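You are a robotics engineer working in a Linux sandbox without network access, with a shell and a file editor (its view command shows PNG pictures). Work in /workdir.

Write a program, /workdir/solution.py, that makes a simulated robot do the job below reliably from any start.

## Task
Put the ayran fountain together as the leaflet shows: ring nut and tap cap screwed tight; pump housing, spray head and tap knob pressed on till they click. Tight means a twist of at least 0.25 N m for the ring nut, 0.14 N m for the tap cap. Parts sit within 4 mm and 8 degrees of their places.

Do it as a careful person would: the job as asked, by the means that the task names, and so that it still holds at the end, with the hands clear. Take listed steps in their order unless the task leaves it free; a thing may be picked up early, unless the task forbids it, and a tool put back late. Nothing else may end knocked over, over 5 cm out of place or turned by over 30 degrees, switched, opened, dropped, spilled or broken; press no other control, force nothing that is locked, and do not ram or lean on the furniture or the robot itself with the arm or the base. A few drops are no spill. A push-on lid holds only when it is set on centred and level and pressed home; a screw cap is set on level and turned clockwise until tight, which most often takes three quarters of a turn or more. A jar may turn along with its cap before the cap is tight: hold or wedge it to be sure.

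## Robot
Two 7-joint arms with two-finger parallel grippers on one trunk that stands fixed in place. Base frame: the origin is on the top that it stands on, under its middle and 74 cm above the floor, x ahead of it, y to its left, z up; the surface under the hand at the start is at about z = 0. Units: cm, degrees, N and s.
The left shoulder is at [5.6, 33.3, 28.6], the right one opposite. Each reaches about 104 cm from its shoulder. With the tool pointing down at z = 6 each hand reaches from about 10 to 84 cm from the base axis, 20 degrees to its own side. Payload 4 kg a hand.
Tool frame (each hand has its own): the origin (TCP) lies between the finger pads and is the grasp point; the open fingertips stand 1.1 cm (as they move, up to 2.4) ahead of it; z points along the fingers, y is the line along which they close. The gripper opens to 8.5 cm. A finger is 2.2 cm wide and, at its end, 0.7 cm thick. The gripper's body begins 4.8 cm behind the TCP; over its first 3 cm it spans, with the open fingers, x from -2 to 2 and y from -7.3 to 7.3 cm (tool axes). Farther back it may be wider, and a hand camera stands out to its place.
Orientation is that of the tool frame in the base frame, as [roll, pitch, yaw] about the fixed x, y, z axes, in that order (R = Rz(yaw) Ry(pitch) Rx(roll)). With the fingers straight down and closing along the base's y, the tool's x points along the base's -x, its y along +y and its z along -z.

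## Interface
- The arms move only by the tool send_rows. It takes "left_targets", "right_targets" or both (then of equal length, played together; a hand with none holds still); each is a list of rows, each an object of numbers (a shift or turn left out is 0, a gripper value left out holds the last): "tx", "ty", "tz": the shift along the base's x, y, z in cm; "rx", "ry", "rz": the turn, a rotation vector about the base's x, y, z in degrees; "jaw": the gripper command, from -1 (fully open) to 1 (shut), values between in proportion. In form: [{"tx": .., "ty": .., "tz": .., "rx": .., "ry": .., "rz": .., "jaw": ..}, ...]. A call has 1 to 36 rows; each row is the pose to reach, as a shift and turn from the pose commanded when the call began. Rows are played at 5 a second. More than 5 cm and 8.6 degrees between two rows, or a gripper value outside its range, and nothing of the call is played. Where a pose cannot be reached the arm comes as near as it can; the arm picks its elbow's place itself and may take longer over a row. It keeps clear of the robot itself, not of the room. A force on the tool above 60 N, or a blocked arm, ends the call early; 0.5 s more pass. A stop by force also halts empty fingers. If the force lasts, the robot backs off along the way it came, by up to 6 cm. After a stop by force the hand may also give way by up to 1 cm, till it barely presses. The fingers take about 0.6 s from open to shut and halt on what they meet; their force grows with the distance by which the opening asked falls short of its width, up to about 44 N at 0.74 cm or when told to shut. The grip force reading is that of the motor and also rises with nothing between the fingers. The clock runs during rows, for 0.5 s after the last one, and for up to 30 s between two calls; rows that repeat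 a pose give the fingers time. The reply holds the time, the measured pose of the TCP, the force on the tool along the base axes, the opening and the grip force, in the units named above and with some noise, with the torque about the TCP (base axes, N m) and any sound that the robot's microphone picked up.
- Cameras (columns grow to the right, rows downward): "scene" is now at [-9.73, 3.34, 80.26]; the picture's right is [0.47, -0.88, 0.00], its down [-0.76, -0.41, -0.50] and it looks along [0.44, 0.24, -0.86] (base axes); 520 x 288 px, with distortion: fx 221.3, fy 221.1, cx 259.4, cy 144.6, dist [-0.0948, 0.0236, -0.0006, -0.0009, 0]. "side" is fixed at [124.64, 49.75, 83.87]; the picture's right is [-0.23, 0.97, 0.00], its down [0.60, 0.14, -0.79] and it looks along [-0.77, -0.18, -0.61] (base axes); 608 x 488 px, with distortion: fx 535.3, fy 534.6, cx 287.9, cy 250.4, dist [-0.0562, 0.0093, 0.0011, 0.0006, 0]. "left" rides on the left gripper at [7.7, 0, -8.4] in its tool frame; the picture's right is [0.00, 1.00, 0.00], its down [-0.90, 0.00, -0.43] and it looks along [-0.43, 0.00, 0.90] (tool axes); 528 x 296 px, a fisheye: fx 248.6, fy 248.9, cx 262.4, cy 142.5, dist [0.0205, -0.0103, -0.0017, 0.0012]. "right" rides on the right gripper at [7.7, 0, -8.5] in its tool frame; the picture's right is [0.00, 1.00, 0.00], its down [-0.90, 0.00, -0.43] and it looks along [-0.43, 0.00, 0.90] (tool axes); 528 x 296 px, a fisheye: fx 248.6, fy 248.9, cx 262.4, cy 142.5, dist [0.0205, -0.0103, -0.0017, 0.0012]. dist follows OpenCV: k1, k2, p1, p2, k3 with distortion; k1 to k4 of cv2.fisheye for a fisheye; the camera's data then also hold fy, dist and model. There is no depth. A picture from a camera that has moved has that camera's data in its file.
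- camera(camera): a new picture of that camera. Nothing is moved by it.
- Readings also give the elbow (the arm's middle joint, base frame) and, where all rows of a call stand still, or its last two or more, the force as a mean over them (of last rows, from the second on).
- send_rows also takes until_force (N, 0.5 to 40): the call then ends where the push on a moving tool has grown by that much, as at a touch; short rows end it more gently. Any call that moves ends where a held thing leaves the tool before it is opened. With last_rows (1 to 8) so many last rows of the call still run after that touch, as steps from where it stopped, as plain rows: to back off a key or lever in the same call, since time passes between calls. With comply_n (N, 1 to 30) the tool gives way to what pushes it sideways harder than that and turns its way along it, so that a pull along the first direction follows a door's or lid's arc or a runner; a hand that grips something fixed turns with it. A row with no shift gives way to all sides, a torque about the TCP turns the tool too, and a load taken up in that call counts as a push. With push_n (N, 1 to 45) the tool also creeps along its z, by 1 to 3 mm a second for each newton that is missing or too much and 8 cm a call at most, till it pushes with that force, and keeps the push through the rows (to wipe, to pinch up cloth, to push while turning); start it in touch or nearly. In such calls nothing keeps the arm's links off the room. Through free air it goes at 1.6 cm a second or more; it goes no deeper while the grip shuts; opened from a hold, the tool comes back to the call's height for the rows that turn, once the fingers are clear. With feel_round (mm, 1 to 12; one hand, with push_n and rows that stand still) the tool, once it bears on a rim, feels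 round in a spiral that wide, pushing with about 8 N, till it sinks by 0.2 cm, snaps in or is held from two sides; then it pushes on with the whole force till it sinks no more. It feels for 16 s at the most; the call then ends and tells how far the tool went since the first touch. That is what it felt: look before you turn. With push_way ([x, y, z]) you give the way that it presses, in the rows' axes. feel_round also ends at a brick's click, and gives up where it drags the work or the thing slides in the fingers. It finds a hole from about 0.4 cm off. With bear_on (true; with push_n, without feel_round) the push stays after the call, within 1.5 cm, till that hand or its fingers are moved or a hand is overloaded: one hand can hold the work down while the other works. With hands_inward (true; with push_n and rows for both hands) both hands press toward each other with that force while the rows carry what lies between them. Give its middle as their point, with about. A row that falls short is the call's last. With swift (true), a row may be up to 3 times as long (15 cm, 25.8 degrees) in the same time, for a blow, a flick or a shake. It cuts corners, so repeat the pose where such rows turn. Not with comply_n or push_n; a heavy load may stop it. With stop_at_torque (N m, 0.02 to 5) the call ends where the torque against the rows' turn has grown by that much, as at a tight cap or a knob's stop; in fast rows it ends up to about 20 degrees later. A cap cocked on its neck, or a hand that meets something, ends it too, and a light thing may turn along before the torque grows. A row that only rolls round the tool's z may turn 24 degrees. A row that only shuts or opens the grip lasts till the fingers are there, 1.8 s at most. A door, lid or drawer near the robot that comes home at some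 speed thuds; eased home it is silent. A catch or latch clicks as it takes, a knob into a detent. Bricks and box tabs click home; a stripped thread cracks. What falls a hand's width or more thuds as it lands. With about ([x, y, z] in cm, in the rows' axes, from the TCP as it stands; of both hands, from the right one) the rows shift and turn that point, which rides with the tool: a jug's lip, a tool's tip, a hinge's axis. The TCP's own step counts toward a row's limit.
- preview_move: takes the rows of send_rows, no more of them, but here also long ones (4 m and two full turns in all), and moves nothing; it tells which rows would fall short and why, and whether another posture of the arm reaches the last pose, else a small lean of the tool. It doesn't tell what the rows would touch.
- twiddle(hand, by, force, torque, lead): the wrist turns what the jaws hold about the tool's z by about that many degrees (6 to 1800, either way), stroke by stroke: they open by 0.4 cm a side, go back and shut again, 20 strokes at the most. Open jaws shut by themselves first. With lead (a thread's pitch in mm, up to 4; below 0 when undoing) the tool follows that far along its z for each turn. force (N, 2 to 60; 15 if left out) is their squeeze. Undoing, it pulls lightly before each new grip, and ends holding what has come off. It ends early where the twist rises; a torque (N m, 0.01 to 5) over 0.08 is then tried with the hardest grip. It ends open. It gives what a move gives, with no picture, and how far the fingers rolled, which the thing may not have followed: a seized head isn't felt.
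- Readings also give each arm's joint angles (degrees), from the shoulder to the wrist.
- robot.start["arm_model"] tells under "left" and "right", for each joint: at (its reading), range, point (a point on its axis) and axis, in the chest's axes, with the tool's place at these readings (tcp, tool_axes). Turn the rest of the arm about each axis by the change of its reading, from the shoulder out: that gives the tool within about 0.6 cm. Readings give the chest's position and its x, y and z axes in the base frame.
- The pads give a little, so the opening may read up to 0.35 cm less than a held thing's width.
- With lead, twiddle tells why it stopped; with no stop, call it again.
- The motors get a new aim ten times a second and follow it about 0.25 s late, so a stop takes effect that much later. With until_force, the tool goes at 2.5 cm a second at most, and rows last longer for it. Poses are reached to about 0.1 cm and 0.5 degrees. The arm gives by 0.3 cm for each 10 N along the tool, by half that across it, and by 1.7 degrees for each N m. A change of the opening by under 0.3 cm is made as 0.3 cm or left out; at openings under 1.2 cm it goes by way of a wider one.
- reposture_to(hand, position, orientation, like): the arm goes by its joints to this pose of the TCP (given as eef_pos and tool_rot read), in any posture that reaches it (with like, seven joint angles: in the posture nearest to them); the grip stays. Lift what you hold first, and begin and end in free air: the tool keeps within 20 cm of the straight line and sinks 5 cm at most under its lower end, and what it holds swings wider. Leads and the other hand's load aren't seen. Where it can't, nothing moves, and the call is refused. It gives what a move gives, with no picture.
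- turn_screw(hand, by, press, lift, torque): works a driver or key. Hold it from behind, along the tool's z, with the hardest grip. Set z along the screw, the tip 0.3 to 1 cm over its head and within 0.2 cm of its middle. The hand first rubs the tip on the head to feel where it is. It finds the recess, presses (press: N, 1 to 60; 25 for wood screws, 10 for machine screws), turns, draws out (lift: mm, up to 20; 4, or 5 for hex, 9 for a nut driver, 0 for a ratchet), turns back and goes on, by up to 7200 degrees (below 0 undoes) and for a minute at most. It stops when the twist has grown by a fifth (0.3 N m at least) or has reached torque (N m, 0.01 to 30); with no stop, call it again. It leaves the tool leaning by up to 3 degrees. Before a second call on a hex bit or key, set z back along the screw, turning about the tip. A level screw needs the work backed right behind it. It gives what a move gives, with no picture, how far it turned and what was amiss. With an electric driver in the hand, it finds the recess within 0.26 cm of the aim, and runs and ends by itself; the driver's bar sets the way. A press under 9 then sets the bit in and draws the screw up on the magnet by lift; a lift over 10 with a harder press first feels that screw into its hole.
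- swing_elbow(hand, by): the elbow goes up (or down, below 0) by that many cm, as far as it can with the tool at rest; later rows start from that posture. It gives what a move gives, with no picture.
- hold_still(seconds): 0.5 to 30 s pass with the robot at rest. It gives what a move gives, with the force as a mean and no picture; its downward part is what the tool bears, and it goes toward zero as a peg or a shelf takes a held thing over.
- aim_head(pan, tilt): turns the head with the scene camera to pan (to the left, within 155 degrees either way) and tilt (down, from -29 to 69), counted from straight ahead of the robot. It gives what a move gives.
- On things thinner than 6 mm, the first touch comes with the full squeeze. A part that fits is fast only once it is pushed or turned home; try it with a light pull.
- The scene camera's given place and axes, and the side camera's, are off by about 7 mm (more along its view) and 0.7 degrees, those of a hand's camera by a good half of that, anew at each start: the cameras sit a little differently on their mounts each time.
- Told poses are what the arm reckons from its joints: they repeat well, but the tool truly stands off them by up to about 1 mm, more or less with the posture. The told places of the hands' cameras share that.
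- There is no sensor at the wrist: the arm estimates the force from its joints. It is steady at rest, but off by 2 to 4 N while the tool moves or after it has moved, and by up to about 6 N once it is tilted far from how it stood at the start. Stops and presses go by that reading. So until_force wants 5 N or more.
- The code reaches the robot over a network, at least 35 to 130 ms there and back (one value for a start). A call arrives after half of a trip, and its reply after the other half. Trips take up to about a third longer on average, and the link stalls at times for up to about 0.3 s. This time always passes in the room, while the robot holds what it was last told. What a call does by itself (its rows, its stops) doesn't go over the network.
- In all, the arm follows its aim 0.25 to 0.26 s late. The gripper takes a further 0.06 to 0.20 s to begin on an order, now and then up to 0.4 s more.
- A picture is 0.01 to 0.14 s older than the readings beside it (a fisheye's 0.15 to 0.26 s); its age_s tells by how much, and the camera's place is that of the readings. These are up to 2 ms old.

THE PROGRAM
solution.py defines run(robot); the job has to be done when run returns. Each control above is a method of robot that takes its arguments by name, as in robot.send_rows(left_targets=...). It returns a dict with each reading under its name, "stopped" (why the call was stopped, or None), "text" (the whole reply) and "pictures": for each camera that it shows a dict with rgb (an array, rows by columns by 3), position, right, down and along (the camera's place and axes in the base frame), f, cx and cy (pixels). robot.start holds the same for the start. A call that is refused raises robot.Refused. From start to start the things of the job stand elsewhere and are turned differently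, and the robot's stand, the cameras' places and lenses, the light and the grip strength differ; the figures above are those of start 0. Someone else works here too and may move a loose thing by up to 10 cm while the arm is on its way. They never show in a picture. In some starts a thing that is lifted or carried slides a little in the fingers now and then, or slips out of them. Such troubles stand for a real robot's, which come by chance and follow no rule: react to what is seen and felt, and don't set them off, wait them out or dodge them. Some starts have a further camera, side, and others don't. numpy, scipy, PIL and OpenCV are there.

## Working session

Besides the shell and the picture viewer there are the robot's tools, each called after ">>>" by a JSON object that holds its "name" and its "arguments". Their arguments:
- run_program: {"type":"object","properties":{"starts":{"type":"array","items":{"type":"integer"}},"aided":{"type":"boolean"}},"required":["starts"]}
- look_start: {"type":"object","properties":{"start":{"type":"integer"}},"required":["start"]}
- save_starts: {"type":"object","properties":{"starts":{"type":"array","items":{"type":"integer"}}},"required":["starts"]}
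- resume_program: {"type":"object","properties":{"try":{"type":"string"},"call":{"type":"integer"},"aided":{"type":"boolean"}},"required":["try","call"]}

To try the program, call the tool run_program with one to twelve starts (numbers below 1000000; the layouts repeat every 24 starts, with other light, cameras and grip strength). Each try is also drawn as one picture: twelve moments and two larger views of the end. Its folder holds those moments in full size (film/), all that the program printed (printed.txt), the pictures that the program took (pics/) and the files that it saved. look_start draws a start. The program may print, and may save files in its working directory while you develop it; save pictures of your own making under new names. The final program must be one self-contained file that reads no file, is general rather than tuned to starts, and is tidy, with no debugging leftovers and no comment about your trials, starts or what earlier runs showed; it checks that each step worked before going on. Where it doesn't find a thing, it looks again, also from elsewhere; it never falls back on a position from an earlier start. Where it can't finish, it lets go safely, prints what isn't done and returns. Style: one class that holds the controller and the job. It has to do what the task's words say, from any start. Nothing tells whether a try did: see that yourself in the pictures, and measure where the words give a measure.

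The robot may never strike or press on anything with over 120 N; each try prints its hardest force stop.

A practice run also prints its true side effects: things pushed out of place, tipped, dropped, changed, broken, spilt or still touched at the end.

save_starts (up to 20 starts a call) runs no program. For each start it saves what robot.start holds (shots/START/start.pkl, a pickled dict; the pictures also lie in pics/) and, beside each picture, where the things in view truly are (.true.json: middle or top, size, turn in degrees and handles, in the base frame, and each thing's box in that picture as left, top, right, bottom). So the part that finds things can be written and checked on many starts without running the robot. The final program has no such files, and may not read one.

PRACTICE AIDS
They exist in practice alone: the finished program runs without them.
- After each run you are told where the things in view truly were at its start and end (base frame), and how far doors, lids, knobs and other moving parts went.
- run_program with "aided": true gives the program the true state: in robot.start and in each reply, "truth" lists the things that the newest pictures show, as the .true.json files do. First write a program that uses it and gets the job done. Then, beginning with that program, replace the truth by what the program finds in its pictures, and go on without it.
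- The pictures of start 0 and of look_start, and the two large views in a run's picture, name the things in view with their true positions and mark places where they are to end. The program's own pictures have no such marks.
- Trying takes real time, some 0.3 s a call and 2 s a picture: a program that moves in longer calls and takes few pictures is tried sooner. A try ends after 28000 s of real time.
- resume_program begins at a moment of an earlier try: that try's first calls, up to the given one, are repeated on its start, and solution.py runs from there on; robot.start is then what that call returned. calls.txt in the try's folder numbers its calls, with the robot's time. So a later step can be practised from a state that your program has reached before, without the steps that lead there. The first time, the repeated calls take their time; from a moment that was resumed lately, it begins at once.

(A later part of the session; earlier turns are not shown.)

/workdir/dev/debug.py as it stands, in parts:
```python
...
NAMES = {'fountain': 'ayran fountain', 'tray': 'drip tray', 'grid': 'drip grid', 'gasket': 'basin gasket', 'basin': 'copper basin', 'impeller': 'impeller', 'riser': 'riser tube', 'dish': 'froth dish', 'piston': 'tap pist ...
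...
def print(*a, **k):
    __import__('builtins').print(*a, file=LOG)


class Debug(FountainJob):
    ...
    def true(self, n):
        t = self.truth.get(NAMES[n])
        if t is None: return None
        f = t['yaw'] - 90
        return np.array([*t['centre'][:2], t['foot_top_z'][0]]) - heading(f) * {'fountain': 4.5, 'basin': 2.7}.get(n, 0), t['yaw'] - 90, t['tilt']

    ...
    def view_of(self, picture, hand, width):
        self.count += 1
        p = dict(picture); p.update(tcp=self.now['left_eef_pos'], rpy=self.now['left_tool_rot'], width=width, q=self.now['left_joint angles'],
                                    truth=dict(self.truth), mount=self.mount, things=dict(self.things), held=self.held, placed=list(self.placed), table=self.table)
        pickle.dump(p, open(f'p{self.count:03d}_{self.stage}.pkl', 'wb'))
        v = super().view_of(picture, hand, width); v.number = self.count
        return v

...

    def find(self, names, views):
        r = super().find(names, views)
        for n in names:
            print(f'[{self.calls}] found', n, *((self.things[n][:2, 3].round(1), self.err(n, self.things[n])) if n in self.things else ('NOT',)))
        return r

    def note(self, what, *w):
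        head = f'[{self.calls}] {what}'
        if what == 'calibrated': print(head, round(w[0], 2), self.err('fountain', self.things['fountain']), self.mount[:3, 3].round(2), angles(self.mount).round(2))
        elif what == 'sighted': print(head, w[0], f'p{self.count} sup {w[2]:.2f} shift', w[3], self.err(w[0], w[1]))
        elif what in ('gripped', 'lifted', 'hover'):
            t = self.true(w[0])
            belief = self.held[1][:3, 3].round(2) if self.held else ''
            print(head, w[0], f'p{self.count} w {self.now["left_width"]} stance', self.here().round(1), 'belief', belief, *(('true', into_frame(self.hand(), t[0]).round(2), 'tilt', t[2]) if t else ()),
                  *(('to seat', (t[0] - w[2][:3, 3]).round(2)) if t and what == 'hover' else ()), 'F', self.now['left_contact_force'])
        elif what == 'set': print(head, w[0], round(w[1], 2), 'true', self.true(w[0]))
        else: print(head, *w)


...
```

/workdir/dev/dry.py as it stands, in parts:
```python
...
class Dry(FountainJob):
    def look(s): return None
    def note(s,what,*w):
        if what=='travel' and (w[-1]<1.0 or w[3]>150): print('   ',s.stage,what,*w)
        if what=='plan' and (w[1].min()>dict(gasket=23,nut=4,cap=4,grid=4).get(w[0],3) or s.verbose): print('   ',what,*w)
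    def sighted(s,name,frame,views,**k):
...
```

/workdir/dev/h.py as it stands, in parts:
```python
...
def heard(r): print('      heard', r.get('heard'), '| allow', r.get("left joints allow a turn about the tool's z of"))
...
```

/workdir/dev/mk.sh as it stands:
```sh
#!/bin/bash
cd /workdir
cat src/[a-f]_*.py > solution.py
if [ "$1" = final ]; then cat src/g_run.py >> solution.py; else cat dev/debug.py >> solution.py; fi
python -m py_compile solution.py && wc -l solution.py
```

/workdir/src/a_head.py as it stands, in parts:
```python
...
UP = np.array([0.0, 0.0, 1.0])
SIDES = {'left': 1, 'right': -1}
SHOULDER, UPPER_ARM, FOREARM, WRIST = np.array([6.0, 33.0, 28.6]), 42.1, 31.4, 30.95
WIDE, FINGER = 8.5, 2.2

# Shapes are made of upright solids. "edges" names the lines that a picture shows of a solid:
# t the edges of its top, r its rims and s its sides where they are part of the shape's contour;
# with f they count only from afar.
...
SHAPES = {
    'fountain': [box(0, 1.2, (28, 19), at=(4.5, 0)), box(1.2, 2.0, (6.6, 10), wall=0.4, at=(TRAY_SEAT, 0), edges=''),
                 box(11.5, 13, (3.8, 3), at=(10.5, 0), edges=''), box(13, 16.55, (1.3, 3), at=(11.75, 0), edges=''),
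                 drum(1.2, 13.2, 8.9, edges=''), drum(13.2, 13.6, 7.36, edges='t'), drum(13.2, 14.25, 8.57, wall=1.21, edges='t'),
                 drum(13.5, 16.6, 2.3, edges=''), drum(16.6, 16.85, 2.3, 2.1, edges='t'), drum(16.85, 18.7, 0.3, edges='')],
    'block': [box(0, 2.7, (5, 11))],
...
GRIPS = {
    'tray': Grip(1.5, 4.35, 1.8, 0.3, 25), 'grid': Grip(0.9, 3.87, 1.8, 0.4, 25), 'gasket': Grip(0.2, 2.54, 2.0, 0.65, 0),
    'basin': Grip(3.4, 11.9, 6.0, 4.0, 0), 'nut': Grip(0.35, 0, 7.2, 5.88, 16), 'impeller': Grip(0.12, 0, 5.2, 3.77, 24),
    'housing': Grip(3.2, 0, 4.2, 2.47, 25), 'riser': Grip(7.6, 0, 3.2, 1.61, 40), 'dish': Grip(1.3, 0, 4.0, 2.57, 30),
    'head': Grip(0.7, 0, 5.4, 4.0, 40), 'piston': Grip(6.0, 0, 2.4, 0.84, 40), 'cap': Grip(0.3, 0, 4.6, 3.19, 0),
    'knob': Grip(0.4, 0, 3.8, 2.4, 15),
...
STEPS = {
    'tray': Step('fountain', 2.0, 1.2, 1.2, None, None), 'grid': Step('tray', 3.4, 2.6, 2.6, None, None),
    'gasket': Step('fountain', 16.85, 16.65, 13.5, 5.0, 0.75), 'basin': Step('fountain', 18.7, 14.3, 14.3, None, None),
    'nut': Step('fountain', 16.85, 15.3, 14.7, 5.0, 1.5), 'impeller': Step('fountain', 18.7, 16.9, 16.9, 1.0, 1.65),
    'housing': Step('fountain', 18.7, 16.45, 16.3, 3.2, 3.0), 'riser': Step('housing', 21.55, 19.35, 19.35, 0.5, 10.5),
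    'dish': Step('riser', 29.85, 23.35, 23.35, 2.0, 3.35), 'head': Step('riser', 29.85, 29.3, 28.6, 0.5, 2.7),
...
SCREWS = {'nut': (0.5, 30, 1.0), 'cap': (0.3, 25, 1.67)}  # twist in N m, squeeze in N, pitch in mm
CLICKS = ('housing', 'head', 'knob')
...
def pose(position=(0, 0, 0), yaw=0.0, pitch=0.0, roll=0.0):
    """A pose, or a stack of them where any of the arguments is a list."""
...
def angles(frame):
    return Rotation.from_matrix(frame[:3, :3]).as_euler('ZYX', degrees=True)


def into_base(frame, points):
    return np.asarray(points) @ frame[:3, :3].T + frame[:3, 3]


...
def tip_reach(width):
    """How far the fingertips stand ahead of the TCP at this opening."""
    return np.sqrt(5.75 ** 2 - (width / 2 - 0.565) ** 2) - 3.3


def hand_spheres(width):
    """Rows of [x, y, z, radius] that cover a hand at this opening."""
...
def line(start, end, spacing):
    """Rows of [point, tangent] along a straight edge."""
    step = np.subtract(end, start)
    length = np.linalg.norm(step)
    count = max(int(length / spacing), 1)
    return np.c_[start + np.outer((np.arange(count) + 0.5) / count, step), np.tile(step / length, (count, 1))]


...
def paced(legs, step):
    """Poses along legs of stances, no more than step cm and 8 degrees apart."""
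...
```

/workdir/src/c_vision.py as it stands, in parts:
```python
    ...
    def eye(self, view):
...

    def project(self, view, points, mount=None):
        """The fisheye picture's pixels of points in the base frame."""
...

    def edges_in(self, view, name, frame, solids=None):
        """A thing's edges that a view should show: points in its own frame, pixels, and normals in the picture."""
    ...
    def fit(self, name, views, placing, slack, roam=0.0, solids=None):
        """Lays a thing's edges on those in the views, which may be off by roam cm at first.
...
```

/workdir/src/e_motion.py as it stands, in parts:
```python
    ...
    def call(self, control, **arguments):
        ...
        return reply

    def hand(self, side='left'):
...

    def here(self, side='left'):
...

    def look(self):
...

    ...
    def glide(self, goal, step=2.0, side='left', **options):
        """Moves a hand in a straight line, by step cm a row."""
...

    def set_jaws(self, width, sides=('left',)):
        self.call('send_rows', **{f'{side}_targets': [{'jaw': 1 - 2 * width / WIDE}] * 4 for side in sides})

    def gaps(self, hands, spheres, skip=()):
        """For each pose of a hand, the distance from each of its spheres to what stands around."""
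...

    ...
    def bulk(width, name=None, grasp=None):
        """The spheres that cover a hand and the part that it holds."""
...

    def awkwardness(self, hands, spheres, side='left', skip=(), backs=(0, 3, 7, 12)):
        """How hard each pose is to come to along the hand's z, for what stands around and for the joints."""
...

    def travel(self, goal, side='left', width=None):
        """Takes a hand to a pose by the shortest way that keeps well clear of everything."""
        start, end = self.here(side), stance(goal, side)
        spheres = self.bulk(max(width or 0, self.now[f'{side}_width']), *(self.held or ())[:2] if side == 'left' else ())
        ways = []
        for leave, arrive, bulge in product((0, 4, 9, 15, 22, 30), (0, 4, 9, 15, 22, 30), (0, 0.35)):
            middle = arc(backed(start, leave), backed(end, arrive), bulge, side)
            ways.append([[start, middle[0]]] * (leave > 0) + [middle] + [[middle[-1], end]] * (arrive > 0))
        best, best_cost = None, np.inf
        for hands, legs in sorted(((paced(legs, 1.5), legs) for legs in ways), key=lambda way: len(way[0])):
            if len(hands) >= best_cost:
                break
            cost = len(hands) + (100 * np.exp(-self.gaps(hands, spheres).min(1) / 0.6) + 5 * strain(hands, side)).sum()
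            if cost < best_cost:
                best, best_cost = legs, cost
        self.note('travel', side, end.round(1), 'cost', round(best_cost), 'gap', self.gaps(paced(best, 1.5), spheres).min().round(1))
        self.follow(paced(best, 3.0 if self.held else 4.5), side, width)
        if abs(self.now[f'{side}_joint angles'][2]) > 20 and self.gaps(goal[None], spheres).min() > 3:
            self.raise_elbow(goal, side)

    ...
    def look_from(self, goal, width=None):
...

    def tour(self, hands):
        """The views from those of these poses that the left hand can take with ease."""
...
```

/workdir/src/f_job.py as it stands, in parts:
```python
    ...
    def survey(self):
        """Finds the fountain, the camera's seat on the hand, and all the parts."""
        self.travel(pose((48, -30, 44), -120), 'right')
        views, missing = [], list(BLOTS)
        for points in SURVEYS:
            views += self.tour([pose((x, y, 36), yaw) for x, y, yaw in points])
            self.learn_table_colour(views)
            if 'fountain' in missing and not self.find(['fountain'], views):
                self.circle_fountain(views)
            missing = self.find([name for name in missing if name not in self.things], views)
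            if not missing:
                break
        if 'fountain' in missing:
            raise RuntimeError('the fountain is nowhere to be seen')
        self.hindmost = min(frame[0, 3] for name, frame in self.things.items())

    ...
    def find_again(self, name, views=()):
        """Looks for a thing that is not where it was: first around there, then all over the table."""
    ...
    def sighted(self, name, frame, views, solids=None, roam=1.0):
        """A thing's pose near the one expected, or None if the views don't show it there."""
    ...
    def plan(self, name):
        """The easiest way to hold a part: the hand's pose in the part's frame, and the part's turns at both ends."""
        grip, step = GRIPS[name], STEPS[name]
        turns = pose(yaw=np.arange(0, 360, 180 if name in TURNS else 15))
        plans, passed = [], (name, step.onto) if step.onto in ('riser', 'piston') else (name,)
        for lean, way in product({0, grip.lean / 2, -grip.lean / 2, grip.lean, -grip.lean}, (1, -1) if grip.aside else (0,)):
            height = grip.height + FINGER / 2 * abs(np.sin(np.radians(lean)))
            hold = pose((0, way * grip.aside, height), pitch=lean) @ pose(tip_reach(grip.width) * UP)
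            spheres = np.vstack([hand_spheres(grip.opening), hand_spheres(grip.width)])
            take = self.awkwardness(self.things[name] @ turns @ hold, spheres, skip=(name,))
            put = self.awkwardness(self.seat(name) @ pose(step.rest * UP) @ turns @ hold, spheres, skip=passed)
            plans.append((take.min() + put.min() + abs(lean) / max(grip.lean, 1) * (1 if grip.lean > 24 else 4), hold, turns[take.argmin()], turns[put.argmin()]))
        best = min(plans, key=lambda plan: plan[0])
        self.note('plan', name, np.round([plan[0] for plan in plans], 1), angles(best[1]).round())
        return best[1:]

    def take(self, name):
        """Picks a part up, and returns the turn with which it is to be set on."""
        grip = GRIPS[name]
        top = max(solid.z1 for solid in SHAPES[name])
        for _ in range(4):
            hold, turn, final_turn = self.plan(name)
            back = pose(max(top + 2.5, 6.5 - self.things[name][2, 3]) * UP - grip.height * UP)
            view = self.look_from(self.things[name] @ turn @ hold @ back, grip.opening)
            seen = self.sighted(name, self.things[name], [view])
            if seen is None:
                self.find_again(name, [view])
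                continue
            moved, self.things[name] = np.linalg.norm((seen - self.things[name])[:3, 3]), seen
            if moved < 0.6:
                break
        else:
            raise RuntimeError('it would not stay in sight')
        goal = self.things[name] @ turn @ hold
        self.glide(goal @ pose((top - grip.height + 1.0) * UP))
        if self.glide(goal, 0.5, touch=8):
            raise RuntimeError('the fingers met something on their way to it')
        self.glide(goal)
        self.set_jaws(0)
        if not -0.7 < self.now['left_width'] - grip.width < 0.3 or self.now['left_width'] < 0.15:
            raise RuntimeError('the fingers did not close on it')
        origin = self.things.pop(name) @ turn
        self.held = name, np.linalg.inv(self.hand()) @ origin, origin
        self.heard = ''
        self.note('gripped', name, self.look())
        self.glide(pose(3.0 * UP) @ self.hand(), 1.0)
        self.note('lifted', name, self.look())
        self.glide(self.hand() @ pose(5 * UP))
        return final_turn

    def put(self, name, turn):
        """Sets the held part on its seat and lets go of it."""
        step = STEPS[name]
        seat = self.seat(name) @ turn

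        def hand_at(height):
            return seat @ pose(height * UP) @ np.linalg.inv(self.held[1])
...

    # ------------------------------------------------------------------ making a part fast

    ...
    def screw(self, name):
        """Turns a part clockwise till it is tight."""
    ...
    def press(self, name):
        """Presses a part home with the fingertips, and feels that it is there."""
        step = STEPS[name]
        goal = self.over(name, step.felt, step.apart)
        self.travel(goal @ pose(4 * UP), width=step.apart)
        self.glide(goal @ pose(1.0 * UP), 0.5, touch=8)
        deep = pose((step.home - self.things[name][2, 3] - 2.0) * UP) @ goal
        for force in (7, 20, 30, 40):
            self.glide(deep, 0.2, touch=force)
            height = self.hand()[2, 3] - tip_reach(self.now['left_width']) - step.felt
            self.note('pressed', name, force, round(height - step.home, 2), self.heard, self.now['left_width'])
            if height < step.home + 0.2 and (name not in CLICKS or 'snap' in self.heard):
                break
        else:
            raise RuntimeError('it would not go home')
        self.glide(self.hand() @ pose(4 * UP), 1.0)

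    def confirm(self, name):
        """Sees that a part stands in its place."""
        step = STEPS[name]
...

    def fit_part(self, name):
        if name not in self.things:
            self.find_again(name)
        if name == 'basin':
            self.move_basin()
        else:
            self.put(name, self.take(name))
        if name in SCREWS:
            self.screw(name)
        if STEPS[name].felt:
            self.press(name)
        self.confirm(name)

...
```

```bash
cd /workdir && cp -r src tmp/src_v1 && python - <<'EOF'
import re
p='src/f_job.py'; s=open(p).read()
a=s.index("    def take(self, name):"); b=s.index("    # ------------------------------------------------------------------ making a part fast")
new='''    def take(self, name):
        """Picks a part up, and returns the turn with which it is to be set on."""
        grip = GRIPS[name]
        top = max(solid.z1 for solid in SHAPES[name])
        for _ in range(4):
            hold, turn, final_turn = self.plan(name)
            back = pose(max(top + 2.5, 6.5 - self.things[name][2, 3]) * UP - grip.height * UP)
            view = self.look_from(self.things[name] @ turn @ hold @ back, grip.opening)
            seen = self.sighted(name, self.things[name], [view])
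            if seen is None:
                self.find_again(name, [view])
                continue
            moved, self.things[name] = np.linalg.norm((seen - self.things[name])[:3, 3]), seen
            if moved < 0.6:
                break
        else:
            raise RuntimeError('it would not stay in sight')
        goal = self.things[name] @ turn @ hold
        self.glide(goal @ pose((top - grip.height + 1.0) * UP))
        self.close_on(name, self.things[name] @ turn, {'left': goal})
        self.glide(pose(3.0 * UP) @ self.hand(), 1.0)
        self.note('lifted', name)
        self.glide(self.hand() @ pose(5 * UP))
        return final_turn

    def close_on(self, name, origin, goals):
        """Lowers open hands round a part that stands at origin, sees that it is still there, and grips it."""
        for side, goal in goals.items():
            if self.glide(goal, 0.5, side, touch=8):
                raise RuntimeError('the fingers met something on their way to it')
            self.glide(goal, side=side)
        seen = self.sighted(name, origin, [self.look()])
        if seen is None or np.linalg.norm((seen - origin)[:3, 3]) > 0.6:
            raise RuntimeError('it is not between the fingers')
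        self.set_jaws(0, goals)
        if not all(self.grips(name, side) for side in goals):
            raise RuntimeError('the fingers did not close on it')
        del self.things[name]
        grasp = np.linalg.inv(self.hand()) @ origin
        self.held = SimpleNamespace(name=name, origin=origin, goals=goals, grasp=grasp, seen=grasp)
        self.held.seen = self.seen_in_hand(self.look(), (0.3, 0.1, 1), 0.3)
        self.note('gripped', name)

    def grips(self, name, side):
        """Whether a hand's opening is that of a grip on this part."""
        return max(GRIPS[name].width - 0.7, 0.15) < self.now[f'{side}_width'] < GRIPS[name].width + 0.3

    def load(self):
        return self.hand() @ self.held.grasp

    def seen_in_hand(self, view, slack, roam):
        """The held part's pose in the left hand, as a view shows it."""
        def slid(x):
            return pose((x[0], 0, x[1]), pitch=x[2]) @ self.held.seen
        x, support = self.fit(self.held.name, [view], lambda x, view: (view.hand @ slid(x), self.mount), slack, roam)
        self.note('hold', self.held.name, x.round(2), round(support, 2))
        if support < 0.35:
            raise RuntimeError('it does not sit in the fingers as it should')
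        return slid(x)

    def has_slid(self, view):
        """Whether a view shows the held part elsewhere in the fingers than before; if so, that is allowed for."""
        held, seen = self.held, self.seen_in_hand(view, (1, 1, 6), 1.5)
        points = self.edges_in(view, held.name, view.hand @ seen)[0]
        before, after = (self.project(view, into_base(view.hand @ grasp, points)) for grasp in (held.seen, seen))
        self.note('slide', held.name, np.linalg.norm(after - before, axis=1).mean().round(1))
        if np.linalg.norm(after - before, axis=1).mean() < 3:
            return False
        held.grasp, held.seen = seen @ np.linalg.inv(held.seen) @ held.grasp, seen
        return True

    def carry(self, goal, step=2.0, touch=None):
        """Takes the held part to a pose in a straight line. With touch (N) it stops at that push."""
        if len(self.held.goals) == 1:
            return self.glide(goal @ np.linalg.inv(self.held.grasp), step, touch=touch)
        frames = paced([[np.r_[frame[:3, 3], angles(frame)] for frame in (self.load(), goal)]], step)
        for piece in np.array_split(frames, -(-len(frames) // 34)):
            rows = self.rows(self.load(), piece if touch else np.concatenate([piece, piece[[-1, -1]]]))
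            if self.call('send_rows', left_targets=rows, right_targets=rows, about=(self.load() - self.hand('right'))[:3, 3].tolist(),
                         **({'until_force': touch} if touch else {}))['stopped']:
                if not touch:
                    raise RuntimeError('the hands did not get where they were sent')
                return True
        return False

    def hover(self, goal):
        """Brings the held part down to a pose in free air, and returns the view from there."""
        if len(self.held.goals) == 1:
            self.travel(goal @ np.linalg.inv(self.held.grasp) @ pose(3 * UP))
        else:
            self.carry(pose((STEPS['basin'].entry + 2 - self.load()[2, 3]) * UP) @ self.load())
            self.carry(pose((STEPS['basin'].entry + 2 - goal[2, 3]) * UP) @ goal)
        for _ in range(3):
            self.carry(goal)
            view = self.look()
            self.note('hover', self.held.name, goal)
            if not self.has_slid(view):
                break
        return view

    def lower(self, goal):
        """Lowers the held part till it bears, feels round if that is too soon, and tells whether it got to the goal."""
        self.carry(pose(-0.4 * UP) @ goal, 0.2, touch=7)
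        if self.load()[2, 3] > goal[2, 3] + 0.3 and len(self.held.goals) == 1:
            self.note('feel', self.held.name, self.load()[2, 3])
            self.call('send_rows', left_targets=[{}] * 2, push_n=9, feel_round=6, push_way=[0, 0, -1])
            self.carry(pose((goal[2, 3] - 0.4 - self.load()[2, 3]) * UP) @ self.load(), 0.2, touch=7)
        self.note('set', self.held.name, self.load()[2, 3])
        return self.load()[2, 3] < goal[2, 3] + 0.3

    def put(self, name, turn):
        """Sets the held part on its seat and lets go of it."""
        step, seat = STEPS[name], self.seat(name) @ turn
        above = seat @ pose((step.entry + 1.5) * UP)
        view = self.hover(above)
        bearer = 'basin' if 'basin' in self.placed else 'fountain'
        self.things[name] = self.load()
        self.sighted(bearer, self.things[bearer], [view], roam=0.5)
        del self.things[name]
        if not self.lower(seat @ pose(step.rest * UP)):
            self.carry(above, 1.0)
            raise RuntimeError('it would not go on')
        if name == 'piston':
            self.carry(pose((step.home - 0.3 - self.load()[2, 3]) * UP) @ self.load(), 0.3, touch=25)
        self.placed.append(name)
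        self.let_go()

    def let_go(self):
        held, self.things[self.held.name], self.held = self.held, self.load(), None
        self.open_and_rise(GRIPS[held.name].width + 1.0, held.goals)

    def open_and_rise(self, width, sides):
        self.set_jaws(width, sides)
        for side in sides:
            self.glide(self.hand(side) @ pose(5 * UP), 1.0, side)
        if 'right' in sides:
            self.travel(pose(*PARKED), 'right')

    # ------------------------------------------------------------------ the basin

    def handle_holds(self, frames, side):
        """How hard it is for a hand to hold its handle of the basin at these poses, either way round, and those holds."""
        grip = GRIPS['basin']
        holds = pose((0, SIDES[side] * grip.aside, grip.height + tip_reach(grip.width)), [-90, 90])
        costs = [self.awkwardness(frames @ hold, self.bulk(grip.opening), side, ('basin',), (0, 5)) for hold in holds]
        return np.transpose(costs) + [0, 0.5], holds

    def grip_basin(self, sides, goal):
        """Grips the basin with these hands, each the way round that is easiest here and at the goal."""
        basin, goals = self.things['basin'], {}
        for side in sides:
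            costs, holds = self.handle_holds(np.array([basin, goal]), side)
            goals[side] = basin @ holds[costs.sum(0).argmin()]
            self.travel(goals[side] @ pose(5 * UP), side, GRIPS['basin'].opening)
        self.close_on('basin', basin, goals)

    def handier_place(self):
        """A pose near the basin's own at which both arms reach its handles much better, if there is one."""
        moves = np.array(list(product((0, 3, 6, -3), (0, 3, 6, -3, -6), (0, 15, 30, -15, -30))))
        frames = self.things['basin'] @ pose(moves * [1, 1, 0], moves[:, 2])
        costs = sum(self.handle_holds(frames, side)[0].min(1) for side in SIDES)
        costs += np.exp(-self.gaps(frames, self.bulk(0, 'basin', np.eye(4))[len(hand_spheres(0)):], ('basin',)).min(1) / 0.5) * 20
        costs += np.linalg.norm(moves * [1, 1, 0.2], axis=1) / 2
        self.note('handier', moves[costs.argmin()], costs[0].round(1), costs.min().round(1))
        return frames[costs.argmin()] if costs.min() < costs[0] - 4 else None

    def take_basin(self):
        """Picks the basin up with both hands, after the left has drawn it to where the right can reach it."""
        for _ in range(4):
            views = self.tour(self.things['basin'] @ pose([(3, 4, 20), (3, -4, 20), (0, 0, 22)], [-270, -90, -180]))
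            seen = self.sighted('basin', self.things['basin'], views)
            if seen is None:
                self.find_again('basin', views)
                continue
            self.things['basin'] = seen
            handier = self.handier_place()
            if handier is None:
                break
            self.grip_basin(['left'], handier)
            self.carry(handier, 0.5)
            self.let_go()
        else:
            raise RuntimeError('it would not stay in sight and reach')
        self.grip_basin(SIDES, self.seat('basin') @ pose(STEPS['basin'].rest * UP))
        self.carry(seen @ pose(2 * UP), 0.5)
        self.note('lifted', 'basin')
        return np.eye(4)

'''
s=s[:a]+new+s[b:]
a=s.index("    def fit_part(self, name):")
s=s[:a]+'''    def free_hands(self):
        """Sets down what the hands hold, where it came from, and draws them back empty."""
        held = self.held
        if held and all(self.grips(held.name, side) for side in held.goals):
            self.hover(held.origin @ pose(4 * UP))
            self.lower(held.origin)
            self.let_go()
        elif held:
            self.held = None
            for side in sorted(held.goals, key=lambda side: self.grips(held.name, side)):
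                if self.grips(held.name, side):
                    self.glide(pose((self.hand(side) - held.goals[side])[2, 3] * UP) @ held.goals[side], 1.0, side)
                    self.glide(held.goals[side], 0.4, side, touch=20)
                self.open_and_rise(GRIPS[held.name].opening, [side])
        else:
            for side in SIDES:
                if self.hand(side)[2, 3] < 36:
                    self.open_and_rise(max(self.now[f'{side}_width'], 0) + 0.8, [side])

    def fit_part(self, name):
        """Does one step of the leaflet."""
        if name not in self.placed:
            if name not in self.things:
                self.find_again(name)
            self.put(name, self.take_basin() if name == 'basin' else self.take(name))
        self.heard = ''
        if name in SCREWS:
            self.screw(name)
        if STEPS[name].felt:
            self.press(name)
        self.confirm(name)

    def persist(self, step, *arguments):
        """Does a step, afresh each time that something goes wrong, and tells whether it got done."""
        for attempt in range(ATTEMPTS):
            try:
                if attempt:
                    self.free_hands()
                step(*arguments)
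                return True
            except (RuntimeError, self.robot.Refused) as trouble:
                self.say(': '.join([*arguments, str(trouble)]))
        return False

    def say(self, words):
        print(words)

    def run(self):
        left = list(STEPS)
        if self.persist(self.survey):
            while left and self.persist(self.fit_part, left[0]):
                left.pop(0)
        self.persist(self.free_hands)
        print('Not done: ' + ', '.join(left) if left else 'The fountain is put together.')
'''
s=s.replace("self.travel(pose((48, -30, 44), -120), 'right')\n        views","self.travel(pose(*PARKED), 'right')\n        views")
s=s.replace('''            if height < step.home + 0.2 and (name not in CLICKS or 'snap' in self.heard):
                break
        else:
            raise RuntimeError('it would not go home')
        self.glide(self.hand() @ pose(4 * UP), 1.0)
''','''            if height < step.home + 0.2 and (name not in CLICKS or 'snap' in self.heard):
                break
        self.glide(self.hand() @ pose(4 * UP), 1.0)
        if height > step.home + 0.2:
            raise RuntimeError('it would not go home')
        if name in CLICKS and self.heard.rfind('snap') <= self.heard.rfind('pop'):
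            raise RuntimeError('it did not click')
''')
open(p,'w').write(s)
p='src/a_head.py'; s=open(p).read()
s=s.replace("WIDE, FINGER = 8.5, 2.2\n","WIDE, FINGER = 8.5, 2.2\nPARKED = (48, -30, 44), -120  # where the right hand waits\nATTEMPTS = 6\n")
open(p,'w').write(s)
p='src/e_motion.py'; s=open(p).read()
s=s.replace("""        spheres = self.bulk(max(width or 0, self.now[f'{side}_width']), *(self.held or ())[:2] if side == 'left' else ())
""","""        spheres = self.bulk(max(width or 0, self.now[f'{side}_width']), *(self.held.name, self.held.grasp) if self.held else ())
""")
s=s.replace("{'jaw': 1 - 2 * width / WIDE}] * 4","{'jaw': max(1 - 2 * width / WIDE, -1)}] * 4")
open(p,'w').write(s)
p='dev/debug.py'; s=open(p).read()
s=s.replace("""            belief = self.held[1][:3, 3].round(2) if self.held else ''""","""            if what == 'lifted': self.look(); t = self.true(w[0])
            belief = self.held.grasp[:3, 3].round(2) if self.held else ''""")
s=s.replace("(t[0] - w[2][:3, 3])","(t[0] - w[1][:3, 3])").replace("held=self.held,","held=self.held and (self.held.name, self.held.grasp, self.held.origin, self.held.seen),")
s=s.replace("    def find(self, names","""    def say(self, words):
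        self.look()
        print(f'[{self.calls}] SAY', words, '| widths', self.now['left_width'], self.now['right_width'], 'hand', self.here().round(1), 'true', self.true(self.stage) if self.stage in NAMES else '')

    def find(self, names""")
open('dev/debug.py','w').write(s)
EOF
sed -i "s/    def look(s): return None/    def look(s): return None\n    def seen_in_hand(s,*a): return s.held.seen\n    def has_slid(s,v): return False\n    def say(s,w): raise Exception(w)/; s/        if what=='plan' and/        if what=='handier' and w[1]>3: print('   ',what,*w)\n        if what=='plan' and/" dev/dry.py
dev/mk.sh; cd dev; time python dry.py 6 11 0
```

```text
1123 solution.py
layout 6
    handier [ 6  0 15] 14.8 4.0
    plan nut [13.8 10.7  6.6 16.   5.1] [ 0. -8.  0.]
    plan impeller [22.2  6.1 17.4  6.8 18.1] [  0. -24.   0.]
The fountain is put together.
  time 574 calls 264 cpu 10 views 8 6
layout 11
    handier [3 3 0] 4.3 2.9
    basin strain right 3.2 [ 54.  23.   0. 144.   0.  13.  22.]
    basin strain right 3.2 [ 54.  23.   0. 144.   0.  13.  22.]
    plan impeller [5.2 6.1 5.2 5.  6.4] [  0. -12.   0.]
The fountain is put together.
  time 552 calls 255 cpu 10 views 8 6
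layout 0
    plan impeller [5.1 6.1 5.2 5.1 6.4] [  0. -12.   0.]
The fountain is put together.
  time 546 calls 253 cpu 8 views 8 6
real	0m29.449s
user	0m29.375s
sys	0m0.136s
```

```bash
cd /workdir && python - <<'EOF'
p='src/f_job.py'; s=open(p).read()
s=s.replace("abs(lean) / max(grip.lean, 1) * (1 if grip.lean > 24 else 4), hold,","abs(lean) * (0.3 if grip.height < 0.5 else 0.03), hold,")
s=s.replace("costs[0] - 4 else","costs[0] - 1 else")
s=s.replace("        self.heard = ''\n        if name in SCREWS:","        if name in SCREWS:")
s=s.replace("        del self.things[name]\n        grasp = np.linalg.inv","        del self.things[name]\n        self.heard = ''\n        grasp = np.linalg.inv")
open(p,'w').write(s)
EOF
sed -i "s/what=='handier' and w\[1\]>3/what=='handier' and w[1]>2/" dev/dry.py
dev/mk.sh; cd dev; (python dry.py $(seq 0 11) > ../tmp/d1.txt 2>&1 &  python dry.py $(seq 12 23) > ../tmp/d2.txt 2>&1; wait); cat ../tmp/d1.txt ../tmp/d2.txt | grep -v "put together\|  time \|plan impeller \[5"
```

```text
1123 solution.py
layout 0
layout 1
layout 2
layout 3
layout 4
layout 5
layout 6
    handier [ 6  0 15] 14.8 4.0
    plan nut [13.8 11.1  7.4 16.8  5.5] [ 0. -8.  0.]
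    plan impeller [22.2  9.3 19.   8.4 21.3] [  0. -12.   0.]
layout 7
layout 8
layout 9
layout 10
layout 11
    handier [3 3 0] 4.3 2.9
layout 12
layout 13
layout 14
layout 15
layout 16
layout 17
layout 18
layout 19
layout 20
layout 21
layout 22
layout 23
```

>>> {"name": "run_program", "arguments": {"starts": [126,131,105], "aided": true}}

```text
start 126: the program ran to its end; ended at 390 s after 227 calls; force stops 0; side effects: none; picture: runs/024_start126/film.png
truly, at the start (base frame, cm): ayran fountain middle [30.9, 2.8, 9.4], turned 90.0 degrees; drip tray middle [39.5, 20.7, 1.1], turned 88.0 degrees; drip grid middle [40.4, 37.0, 1.0], turned 95.0 degrees; basin gasket middle [29.6, 23.6, 0.4], turned 81.0 degrees; copper basin middle [29.1, -24.4, 3.0], turned 84.0 degrees; impeller middle [22.1, 41.9, 0.9], turned 115.0 degrees; riser tube middle [6.3, 13.6, 5.8], turned 79.0 degrees; froth dish middle [17.6, 30.5, 1.7], turned 83.0 degrees; tap piston middle [7.3, 19.2, 4.6], turned 79.0 degrees; ring nut middle [29.5, 32.9, 0.8], turned 82.0 degrees; pump housing middle [21.6, 49.9, 2.6], turned 93.0 degrees; spray head middle [6.1, 41.9, 1.4], turned 116.0 degrees; tap cap middle [41.3, 49.7, 0.8], turned 80.0 degrees; tap knob middle [35.5, 55.3, 1.2], turned 72.0 degrees
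truly, at the end (base frame, cm): ayran fountain middle [30.9, 2.8, 9.4], turned 90.0 degrees; drip tray middle [41.2, 2.8, 2.3], turned 90.0 degrees; drip grid middle [41.1, 2.7, 3.6], turned 90.0 degrees; basin gasket middle [26.3, 2.7, 13.9], turned -35.0 degrees; copper basin middle [35.0, -24.3, 3.0], turned 99.0 degrees; impeller middle [22.1, 41.9, 0.9], turned 115.0 degrees; riser tube middle [6.3, 13.6, 5.8], turned 79.0 degrees; froth dish middle [17.6, 30.5, 1.7], turned 83.0 degrees; tap piston middle [7.3, 19.2, 4.6], turned 79.0 degrees; ring nut middle [29.5, 32.9, 0.8], turned 82.0 degrees; pump housing middle [21.6, 49.9, 2.6], turned 93.0 degrees; spray head middle [6.1, 41.9, 1.4], turned 116.0 degrees; tap cap middle [41.3, 49.7, 0.8], turned 80.0 degrees; tap knob middle [35.5, 55.3, 1.2], turned 72.0 degrees; drying block middle [6.8, 16.4, 1.4], turned 79.0 degrees

start 131: the program ran to its end; ended at 1186 s after 506 calls; force stops 0; side effects: none; picture: runs/024_start131/film.png
truly, at the start (base frame, cm): ayran fountain middle [28.1, 26.7, 9.4], turned 96.0 degrees; drip tray middle [49.4, 44.8, 1.1], turned 74.0 degrees; drip grid middle [52.0, 56.3, 1.0], turned 86.0 degrees; basin gasket middle [36.0, 44.3, 0.4], turned 117.0 degrees; copper basin middle [25.2, -2.9, 3.0], turned 76.0 degrees; impeller middle [36.2, 53.3, 0.9], turned 118.0 degrees; riser tube middle [24.5, 47.2, 5.8], turned 95.0 degrees; froth dish middle [29.5, 62.2, 1.7], turned 86.0 degrees; tap piston middle [24.0, 52.8, 4.6], turned 95.0 degrees; ring nut middle [44.2, 55.5, 0.8], turned 81.0 degrees; pump housing middle [38.7, 71.7, 2.6], turned 90.0 degrees; spray head middle [26.5, 73.1, 1.4], turned 112.0 degrees; tap cap middle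 [46.4, 68.4, 0.8], turned 92.0 degrees; tap knob middle [38.8, 79.9, 1.2], turned 63.0 degrees; leaflet middle [7.3, 64.5, 13.3], turned 96.0 degrees; drying block middle [24.2, 50.0, 1.4], turned 95.0 degrees
truly, at the end (base frame, cm): ayran fountain middle [28.1, 26.8, 9.4], turned 96.0 degrees; drip tray middle [38.3, 27.8, 2.3], turned 96.0 degrees; drip grid middle [38.3, 27.7, 3.6], turned 96.0 degrees; basin gasket middle [23.7, 26.3, 13.9], turned 20.0 degrees; copper basin middle [26.3, 26.6, 17.3], turned 96.0 degrees; impeller middle [23.6, 26.3, 17.8], turned 65.0 degrees; riser tube middle [23.7, 26.3, 24.6], turned 65.0 degrees; froth dish middle [23.7, 26.3, 25.1], turned 19.0 degrees; tap piston middle [38.4, 27.9, 19.0], turned 49.0 degrees; ring nut middle [23.7, 26.3, 15.5], turned 19.0 degrees; pump housing middle [23.7, 26.3, 18.9], turned 21.0 degrees; spray head middle [23.7, 26.3, 30.0], turned 30.0 degrees; tap cap middle [38.4, 27.9, 19.7], turned 40.0 degrees; tap knob middle [38.5, 27.9, 23.1], turned -6.0 degrees; drying block middle [24.2, 49.9, 1.4], turned 95.0 degrees

start 105: the program ran to its end; ended at 992 s after 404 calls; force stops 0; side effects: none; picture: runs/024_start105/film.png
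truly, at the start (base frame, cm): ayran fountain middle [35.0, 27.3, 9.4], turned 97.0 degrees; drip tray middle [48.7, 44.9, 1.1], turned 97.0 degrees; drip grid middle [51.4, 59.7, 1.0], turned 87.0 degrees; basin gasket middle [37.3, 44.5, 0.4], turned 88.0 degrees; copper basin middle [32.0, -3.4, 3.0], turned 77.0 degrees; impeller middle [42.7, 60.3, 0.9], turned 85.0 degrees; riser tube middle [28.7, 43.5, 5.8], turned 113.0 degrees; froth dish middle [27.2, 61.3, 1.7], turned 90.0 degrees; tap piston middle [26.4, 48.7, 4.6], turned 113.0 degrees; ring nut middle [37.4, 53.3, 0.8], turned 92.0 degrees; pump housing middle [36.4, 71.4, 2.6], turned 77.0 degrees; spray head middle [27.3, 73.5, 1.4], turned 105.0 degrees; tap cap middle [45.9, 70.3, 0.8], turned 84.0 degrees; tap knob middle [42.8, 79.7, 1.2], turned 85.0 degrees; leaflet middle [10.6, 64.1, 13.3], turned 91.0 degrees; drying block middle [27.6, 46.1, 1.4], turned 113.0 degrees
truly, at the end (base frame, cm): ayran fountain middle [35.0, 27.3, 9.4], turned 97.0 degrees; drip tray middle [45.2, 28.6, 2.3], turned 97.0 degrees; drip grid middle [45.2, 28.6, 3.6], turned 97.0 degrees; basin gasket middle [30.6, 26.8, 13.9], turned 5.0 degrees; copper basin middle [33.2, 27.1, 17.3], turned 97.0 degrees; impeller middle [30.5, 26.8, 17.8], turned 51.0 degrees; riser tube middle [30.5, 26.8, 24.6], turned -35.0 degrees; froth dish middle [30.5, 26.8, 25.1], turned 38.0 degrees; tap piston middle [45.2, 28.6, 19.0], turned 68.0 degrees; ring nut middle [30.5, 26.8, 15.5], turned 40.0 degrees; pump housing middle [30.5, 26.8, 18.9], turned 23.0 degrees; spray head middle [30.5, 26.8, 30.0], turned 52.0 degrees; tap cap middle [45.2, 28.6, 19.7], turned 47.0 degrees; tap knob middle [45.3, 28.7, 23.1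], turned 33.0 degrees; drying block middle [27.6, 46.1, 1.4], turned 113.0 degrees
```

```bash
cd /workdir && python dev/dig.py 024; sed -n '/==== basin/,$p' runs/024_start126/log.txt | cut -c1-220 | head -50
```

```text
024_start105 END 991.8 404 last knob ok snaps 3 tight 2
    [30] found fountain [30.9 27.4] err [0.39 0.62 0. ] yaw 0.7
    [77] sighted fountain p25 sup 0.76 shift [0.31 0.21] err [0.27 0.27 0. ] yaw -0.1
    [157] sighted basin p46 sup 0.54 shift [ 0.04 -0.09] err [ 0.04 -0.02 0. ] yaw 0.6
    [191] sighted basin p52 sup 0.51 shift [ 0.03 -0.08] err [ 0.03 -0. 0. ] yaw 0.4
    [192] feel impeller 18.540185412808295
    [193] send_rows stopped: stopped in row 2 (left hand): it sank and bears again, or is held from two sides; the commanded pose is now the measured one | heard None
    [245] hover riser p64 w 1.57 belief [-2.75 -0.08 -9.87] true [ -2.68 -0.02 -10.13] tilt 0 to seat [-0.11 0.09 -0.25]
    [247] hover riser p65 w 1.57 belief [-3.03 -0.08 -9.85] true [ -2.76 -0.04 -10.19] tilt 0 to seat [-0.11 0.39 -0.25]
    [248] feel riser 21.748411035534755
    [249] send_rows stopped: stopped in row 2 (left hand): it sank and bears again, or is held from two sides; the commanded pose is now the measured one | heard None
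    [357] sighted basin p89 sup 0.62 shift [ 0.19 -1.33] err [ 0.19 -1.25 0. ] yaw 5.3
    [392] sighted basin p95 sup 0.59 shift [-0.04 -0.15] err [-0.04 -0.07 0. ] yaw 0.7
024_start126 END 389.9 227 last basin BAD basin[  5.93 -27.52 -14.3 ] nut[  3.1  30.1 -14.7] impeller housing riser dish head piston cap knob snaps 0 tight 0
    [28] found fountain [26.3 2.3] err [-0.09 -0.51 0. ] yaw 0.0
    [77] sighted fountain p25 sup 0.75 shift [ 0.32 -0.12] err [ 0.24 -0.15 0. ] yaw -0.1
    [118] sighted basin p35 sup 0.58 shift [-0.01 0.13] err [-0.06 0.07 0. ] yaw -0.0
    [134] sighted basin p39 sup 0.44 shift [-0.04 0.76] err [-0.07 0.79 -0.09] yaw -0.1
    [135] SAY basin: it is not between the fingers | widths 6.0 6.0 hand [ 30.4 -13. 5.6 -260.9 0.1 -0.1] true (array([ 32.33324148, -24.72237306, 0. ]), 9.0, 0)
    [151] sighted basin p43 sup 0.44 shift [-0.22 0.76] err [-0.22 0.79 -0.09] yaw -0.8
    [152] SAY basin: it is not between the fingers | widths 6.0 6.0 hand [ 30.4 -13. 5.6 -261.2 0.1 0. ] true (array([ 32.33324148, -24.72237306, 0. ]), 9.0, 0)
    [168] sighted basin p47 sup 0.43 shift [-0.25 0.79] err [-0.28 0.8 -0.09] yaw -1.0
    [169] SAY basin: it is not between the fingers | widths 6.0 6.0 hand [ 30.4 -13. 5.6 -260.5 -0.1 0.2] true (array([ 32.33324148, -24.72237306, 0. ]), 9.0, 0)
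    [185] sighted basin p51 sup 0.44 shift [-0.18 0.73] err [-0.2 0.77 -0.09] yaw -0.7
    [186] SAY basin: it is not between the fingers | widths 6.0 6.0 hand [ 30.3 -12.9 5.6 -260.9 0.4 0.3] true (array([ 32.33324148, -24.72237306, 0. ]), 9.0, 0)
    [204] sighted basin p55 sup 0.44 shift [-0.15 0.78] err [-0.18 0.81 -0.09] yaw -0.5
    [205] SAY basin: it is not between the fingers | widths 6.0 6.0 hand [ 30.6 -12.9 5.6 -261. -0.2 0.2] true (array([ 32.33324148, -24.72237306, 0. ]), 9.0, 0)
    [221] sighted basin p59 sup 0.43 shift [-0.14 0.78] err [-0.18 0.82 -0.09] yaw -0.4
    [222] SAY basin: it is not between the fingers | widths 6.0 6.0 hand [ 30.5 -13. 5.5 -260.9 -0.1 0.2] true (array([ 32.33324148, -24.72237306, 0. ]), 9.0, 0)
024_start131 END 1186.4 506 last knob ok snaps 3 tight 2
    [30] found fountain [23.8 26.8] err [0.16 0.57 0. ] yaw 0.1
    [58] sighted fountain p19 sup 0.62 shift [0.2 0.15] err [0.29 0.06 0. ] yaw 0.1
    [77] sighted fountain p25 sup 0.75 shift [0.33 0.23] err [0.42 0.13 0. ] yaw 0.1
    [153] hover basin p45 w 3.95 belief [-12.07 0. -5.6 ] true [-11.71 0.02 -5.89] tilt 2 to seat [-0.1 0.38 -0.3 ]
    [153] sighted fountain p45 sup 0.11 shift [-0.33 0.53] err [-0.24 0.43 0. ] yaw 0.8
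    [181] feel nut 16.05009565739418
    [216] sighted basin p58 sup 0.59 shift [ 0.02 -0.12] err [ 0.13 -0.13 0. ] yaw 0.3
    [217] feel impeller 18.560126715558244
    [218] send_rows stopped: stopped in row 2 (left hand): it sank and bears again, or is held from two sides; the commanded pose is now the measured one | heard None
    [298] hover dish p76 w 2.52 belief [ 0.09 -0.04 -3.76] true [ 0.06 0.04 -4.15] tilt 0 to seat [-0.02 -0.18 -0.35]
    [330] feel head 29.88010464912717
    [331] send_rows stopped: stopped in row 2 (left hand): it sank and bears again, or is held from two sides; the commanded pose is now the measured one | heard None
    [362] hover piston p90 w 0.85 belief [-0.84 0. -6.55] true [ 0.58 -0.03 -8.39] tilt 6 to seat [-0.95 0.18 -1.45]
    [363] feel piston 22.072027113502138
    [367] SAY piston: it would not go on | widths 0.85 5.0 hand [ 37.2 28. 28.4 -189.2 6.2 0.2] true (array([37.3, 27.9, 20.1]), -46.0, 0)
    [372] hover piston p92 w 0.85 belief [-0.84 0. -6.55] true [ 0.73 0.07 -8.27] tilt 0 to seat [-0.86 -1.02 -1.8 ]
    [374] hover piston p93 w 0.85 belief [ 0.54 0. -9.22] true [ 0.23 0.06 -8.36] tilt 7 to seat [0.34 0.18 0.9 ]
    [376] hover piston p94 w 0.85 belief [ 0.93 0. -9.09] true [ 0.49 0.03 -8.31] tilt 3 to seat [0.24 0.28 0.8 ]
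    [377] feel piston 1.803198637641687
    [378] send_rows stopped: stopped in row 2 (left hand): it sank and bears again, or is held from two sides; the commanded pose is now the measured one | heard None
    [383] sighted piston p95 sup 0.86 shift [ 0.08 -0.01] err [-0.05 -0.17 -0.4 ]
    [387] sighted piston p96 sup 0.80 shift [-0.06 -0.04] err [-0.12 -0.21 -0.4 ]
    [389] gripped piston p97 w 0.85 belief [ 0.02 0.04 -8.48] true [-0.13 0.11 -8.08] tilt 0
    [390] lifted piston p98 w 0.85 belief [ 0.02 0.04 -8.48] true [-0.15 0.07 -8.08] tilt 0
    [397] hover piston p99 w 0.85 belief [ 0.02 0.04 -8.48] true [-0.17 0.04 -8.07] tilt 0 to seat [ 0.15 -0.12 0.35]
[110] ==== basin t=180.9
[110] travel left [  29.8  -20.5   20.  -276.5    0.     0. ] cost 16 gap 4.3
[112] travel left [  26.3  -24.2   22.  -186.5    0.     0. ] cost 12 gap 9.8
[114] sighted basin p34 sup 0.77 shift [ 0.03 -0.01] err [-0.05 -0.06  0.  ] yaw 0.2
[114] handier [ 6  0 15] 14.8 4.0
[114] travel left [  27.6  -12.3   10.7 -275.8    0.     0. ] cost 12 gap 3.8
[118] sighted basin p35 sup 0.58 shift [-0.01  0.13] err [-0.06  0.07  0.  ] yaw -0.0
[120] hold basin [ 0.42 -0.35  2.61] 0.68
[120] gripped basin p36 w 3.96 stance [  27.6  -12.4    5.6 -275.7   -0.4   -0.1] belief [-11.92   0.04  -5.57] true [-11.76   0.01  -5.57] tilt 0 F [2.0, 2.2, 3.2]
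[123] travel left [  34.7  -20.3   19.9 -260.8    0.     0. ] cost 9 gap 4.8
[125] travel left [  32.4  -24.7   21.9 -170.8    0.     0. ] cost 12 gap 13.1
[127] sighted basin p38 sup 0.69 shift [-0.09  0.05] err [-0.03  0.03 -0.09] yaw 0.0
[127] handier [0 0 0] 0.7 0.7
[127] travel left [  30.4  -12.9   10.6 -261.     0.     0. ] cost 12 gap 3.8
[128] travel right [ 34.2 -36.4  10.6 -81.    0.    0. ] cost 25 gap 3.8
[134] sighted basin p39 sup 0.44 shift [-0.04  0.76] err [-0.07  0.79 -0.09] yaw -0.1
[135] SAY basin: it is not between the fingers | widths 6.0 6.0 hand [  30.4  -13.     5.6 -260.9    0.1   -0.1] true (array([ 32.33324148, -24.72237306,   0.        ]), 9.0, 0)
[139] travel right [  48.  -30.   44. -120.    0.    0.] cost 25 gap 4.4
[140] ==== basin t=233.8
[140] travel left [  34.6  -20.3   19.9 -261.     0.     0. ] cost 9 gap 4.7
[142] travel left [  32.3  -24.7   21.9 -171.     0.     0. ] cost 12 gap 13.1
[144] sighted basin p42 sup 0.68 shift [0.03 0.  ] err [ 0.    0.03 -0.09] yaw 0.1
[144] handier [0 0 0] 0.7 0.7
[144] travel left [  30.5  -12.9   10.6 -260.9    0.     0. ] cost 12 gap 3.8
[145] travel right [ 34.2 -36.4  10.6 -80.9   0.    0. ] cost 26 gap 3.2
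[151] sighted basin p43 sup 0.44 shift [-0.22  0.76] err [-0.22  0.79 -0.09] yaw -0.8
[152] SAY basin: it is not between the fingers | widths 6.0 6.0 hand [  30.4  -13.     5.6 -261.2    0.1    0. ] true (array([ 32.33324148, -24.72237306,   0.        ]), 9.0, 0)
[156] travel right [  48.  -30.   44. -120.    0.    0.] cost 25 gap 4.4
[157] ==== basin t=264.7
[157] travel left [  34.7  -20.3   19.9 -260.9    0.     0. ] cost 9 gap 4.6
[159] travel left [  32.3  -24.7   21.9 -170.9    0.     0. ] cost 12 gap 13.1
[161] sighted basin p46 sup 0.71 shift [-0.03 -0.02] err [-0.03  0.01 -0.09] yaw 0.1
[161] handier [0 0 0] 0.7 0.7
[161] travel left [  30.4  -13.    10.6 -260.9    0.     0. ] cost 12 gap 3.8
[162] travel right [ 34.2 -36.5  10.6 -80.9   0.    0. ] cost 26 gap 3.2
[168] sighted basin p47 sup 0.43 shift [-0.25  0.79] err [-0.28  0.8  -0.09] yaw -1.0
[169] SAY basin: it is not between the fingers | widths 6.0 6.0 hand [  30.4  -13.     5.6 -260.5   -0.1    0.2] true (array([ 32.33324148, -24.72237306,   0.        ]), 9.0, 0)
[173] travel right [  48.  -30.   44. -120.    0.    0.] cost 25 gap 4.4
[174] ==== basin t=295.4
[174] travel left [  34.6  -20.3   19.9 -260.9    0.     0. ] cost 9 gap 4.6
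[176] travel left [  32.3  -24.7   21.9 -170.9    0.     0. ] cost 12 gap 13.2
[178] sighted basin p50 sup 0.72 shift [0.01 0.02] err [-0.02  0.04 -0.09] yaw 0.1
[178] handier [0 0 0] 0.7 0.7
[178] travel left [  30.4  -12.9   10.6 -260.9    0.     0. ] cost 12 gap 3.8
[179] travel right [ 34.2 -36.4  10.6 -80.9   0.    0. ] cost 26 gap 3.2
[185] sighted basin p51 sup 0.44 shift [-0.18  0.73] err [-0.2   0.77 -0.09] yaw -0.7
[186] SAY basin: it is not between the fingers | widths 6.0 6.0 hand [  30.3  -12.9    5.6 -260.9    0.4    0.3] true (array([ 32.33324148, -24.72237306,   0.        ]), 9.0, 0)
[190] travel right [  48.  -30.   44. -120.    0.    0.] cost 25 gap 4.4
[191] ==== basin t=325.9
[191] travel left [  34.6  -20.3   19.9 -260.9    0.     0. ] cost 9 gap 4.7
```

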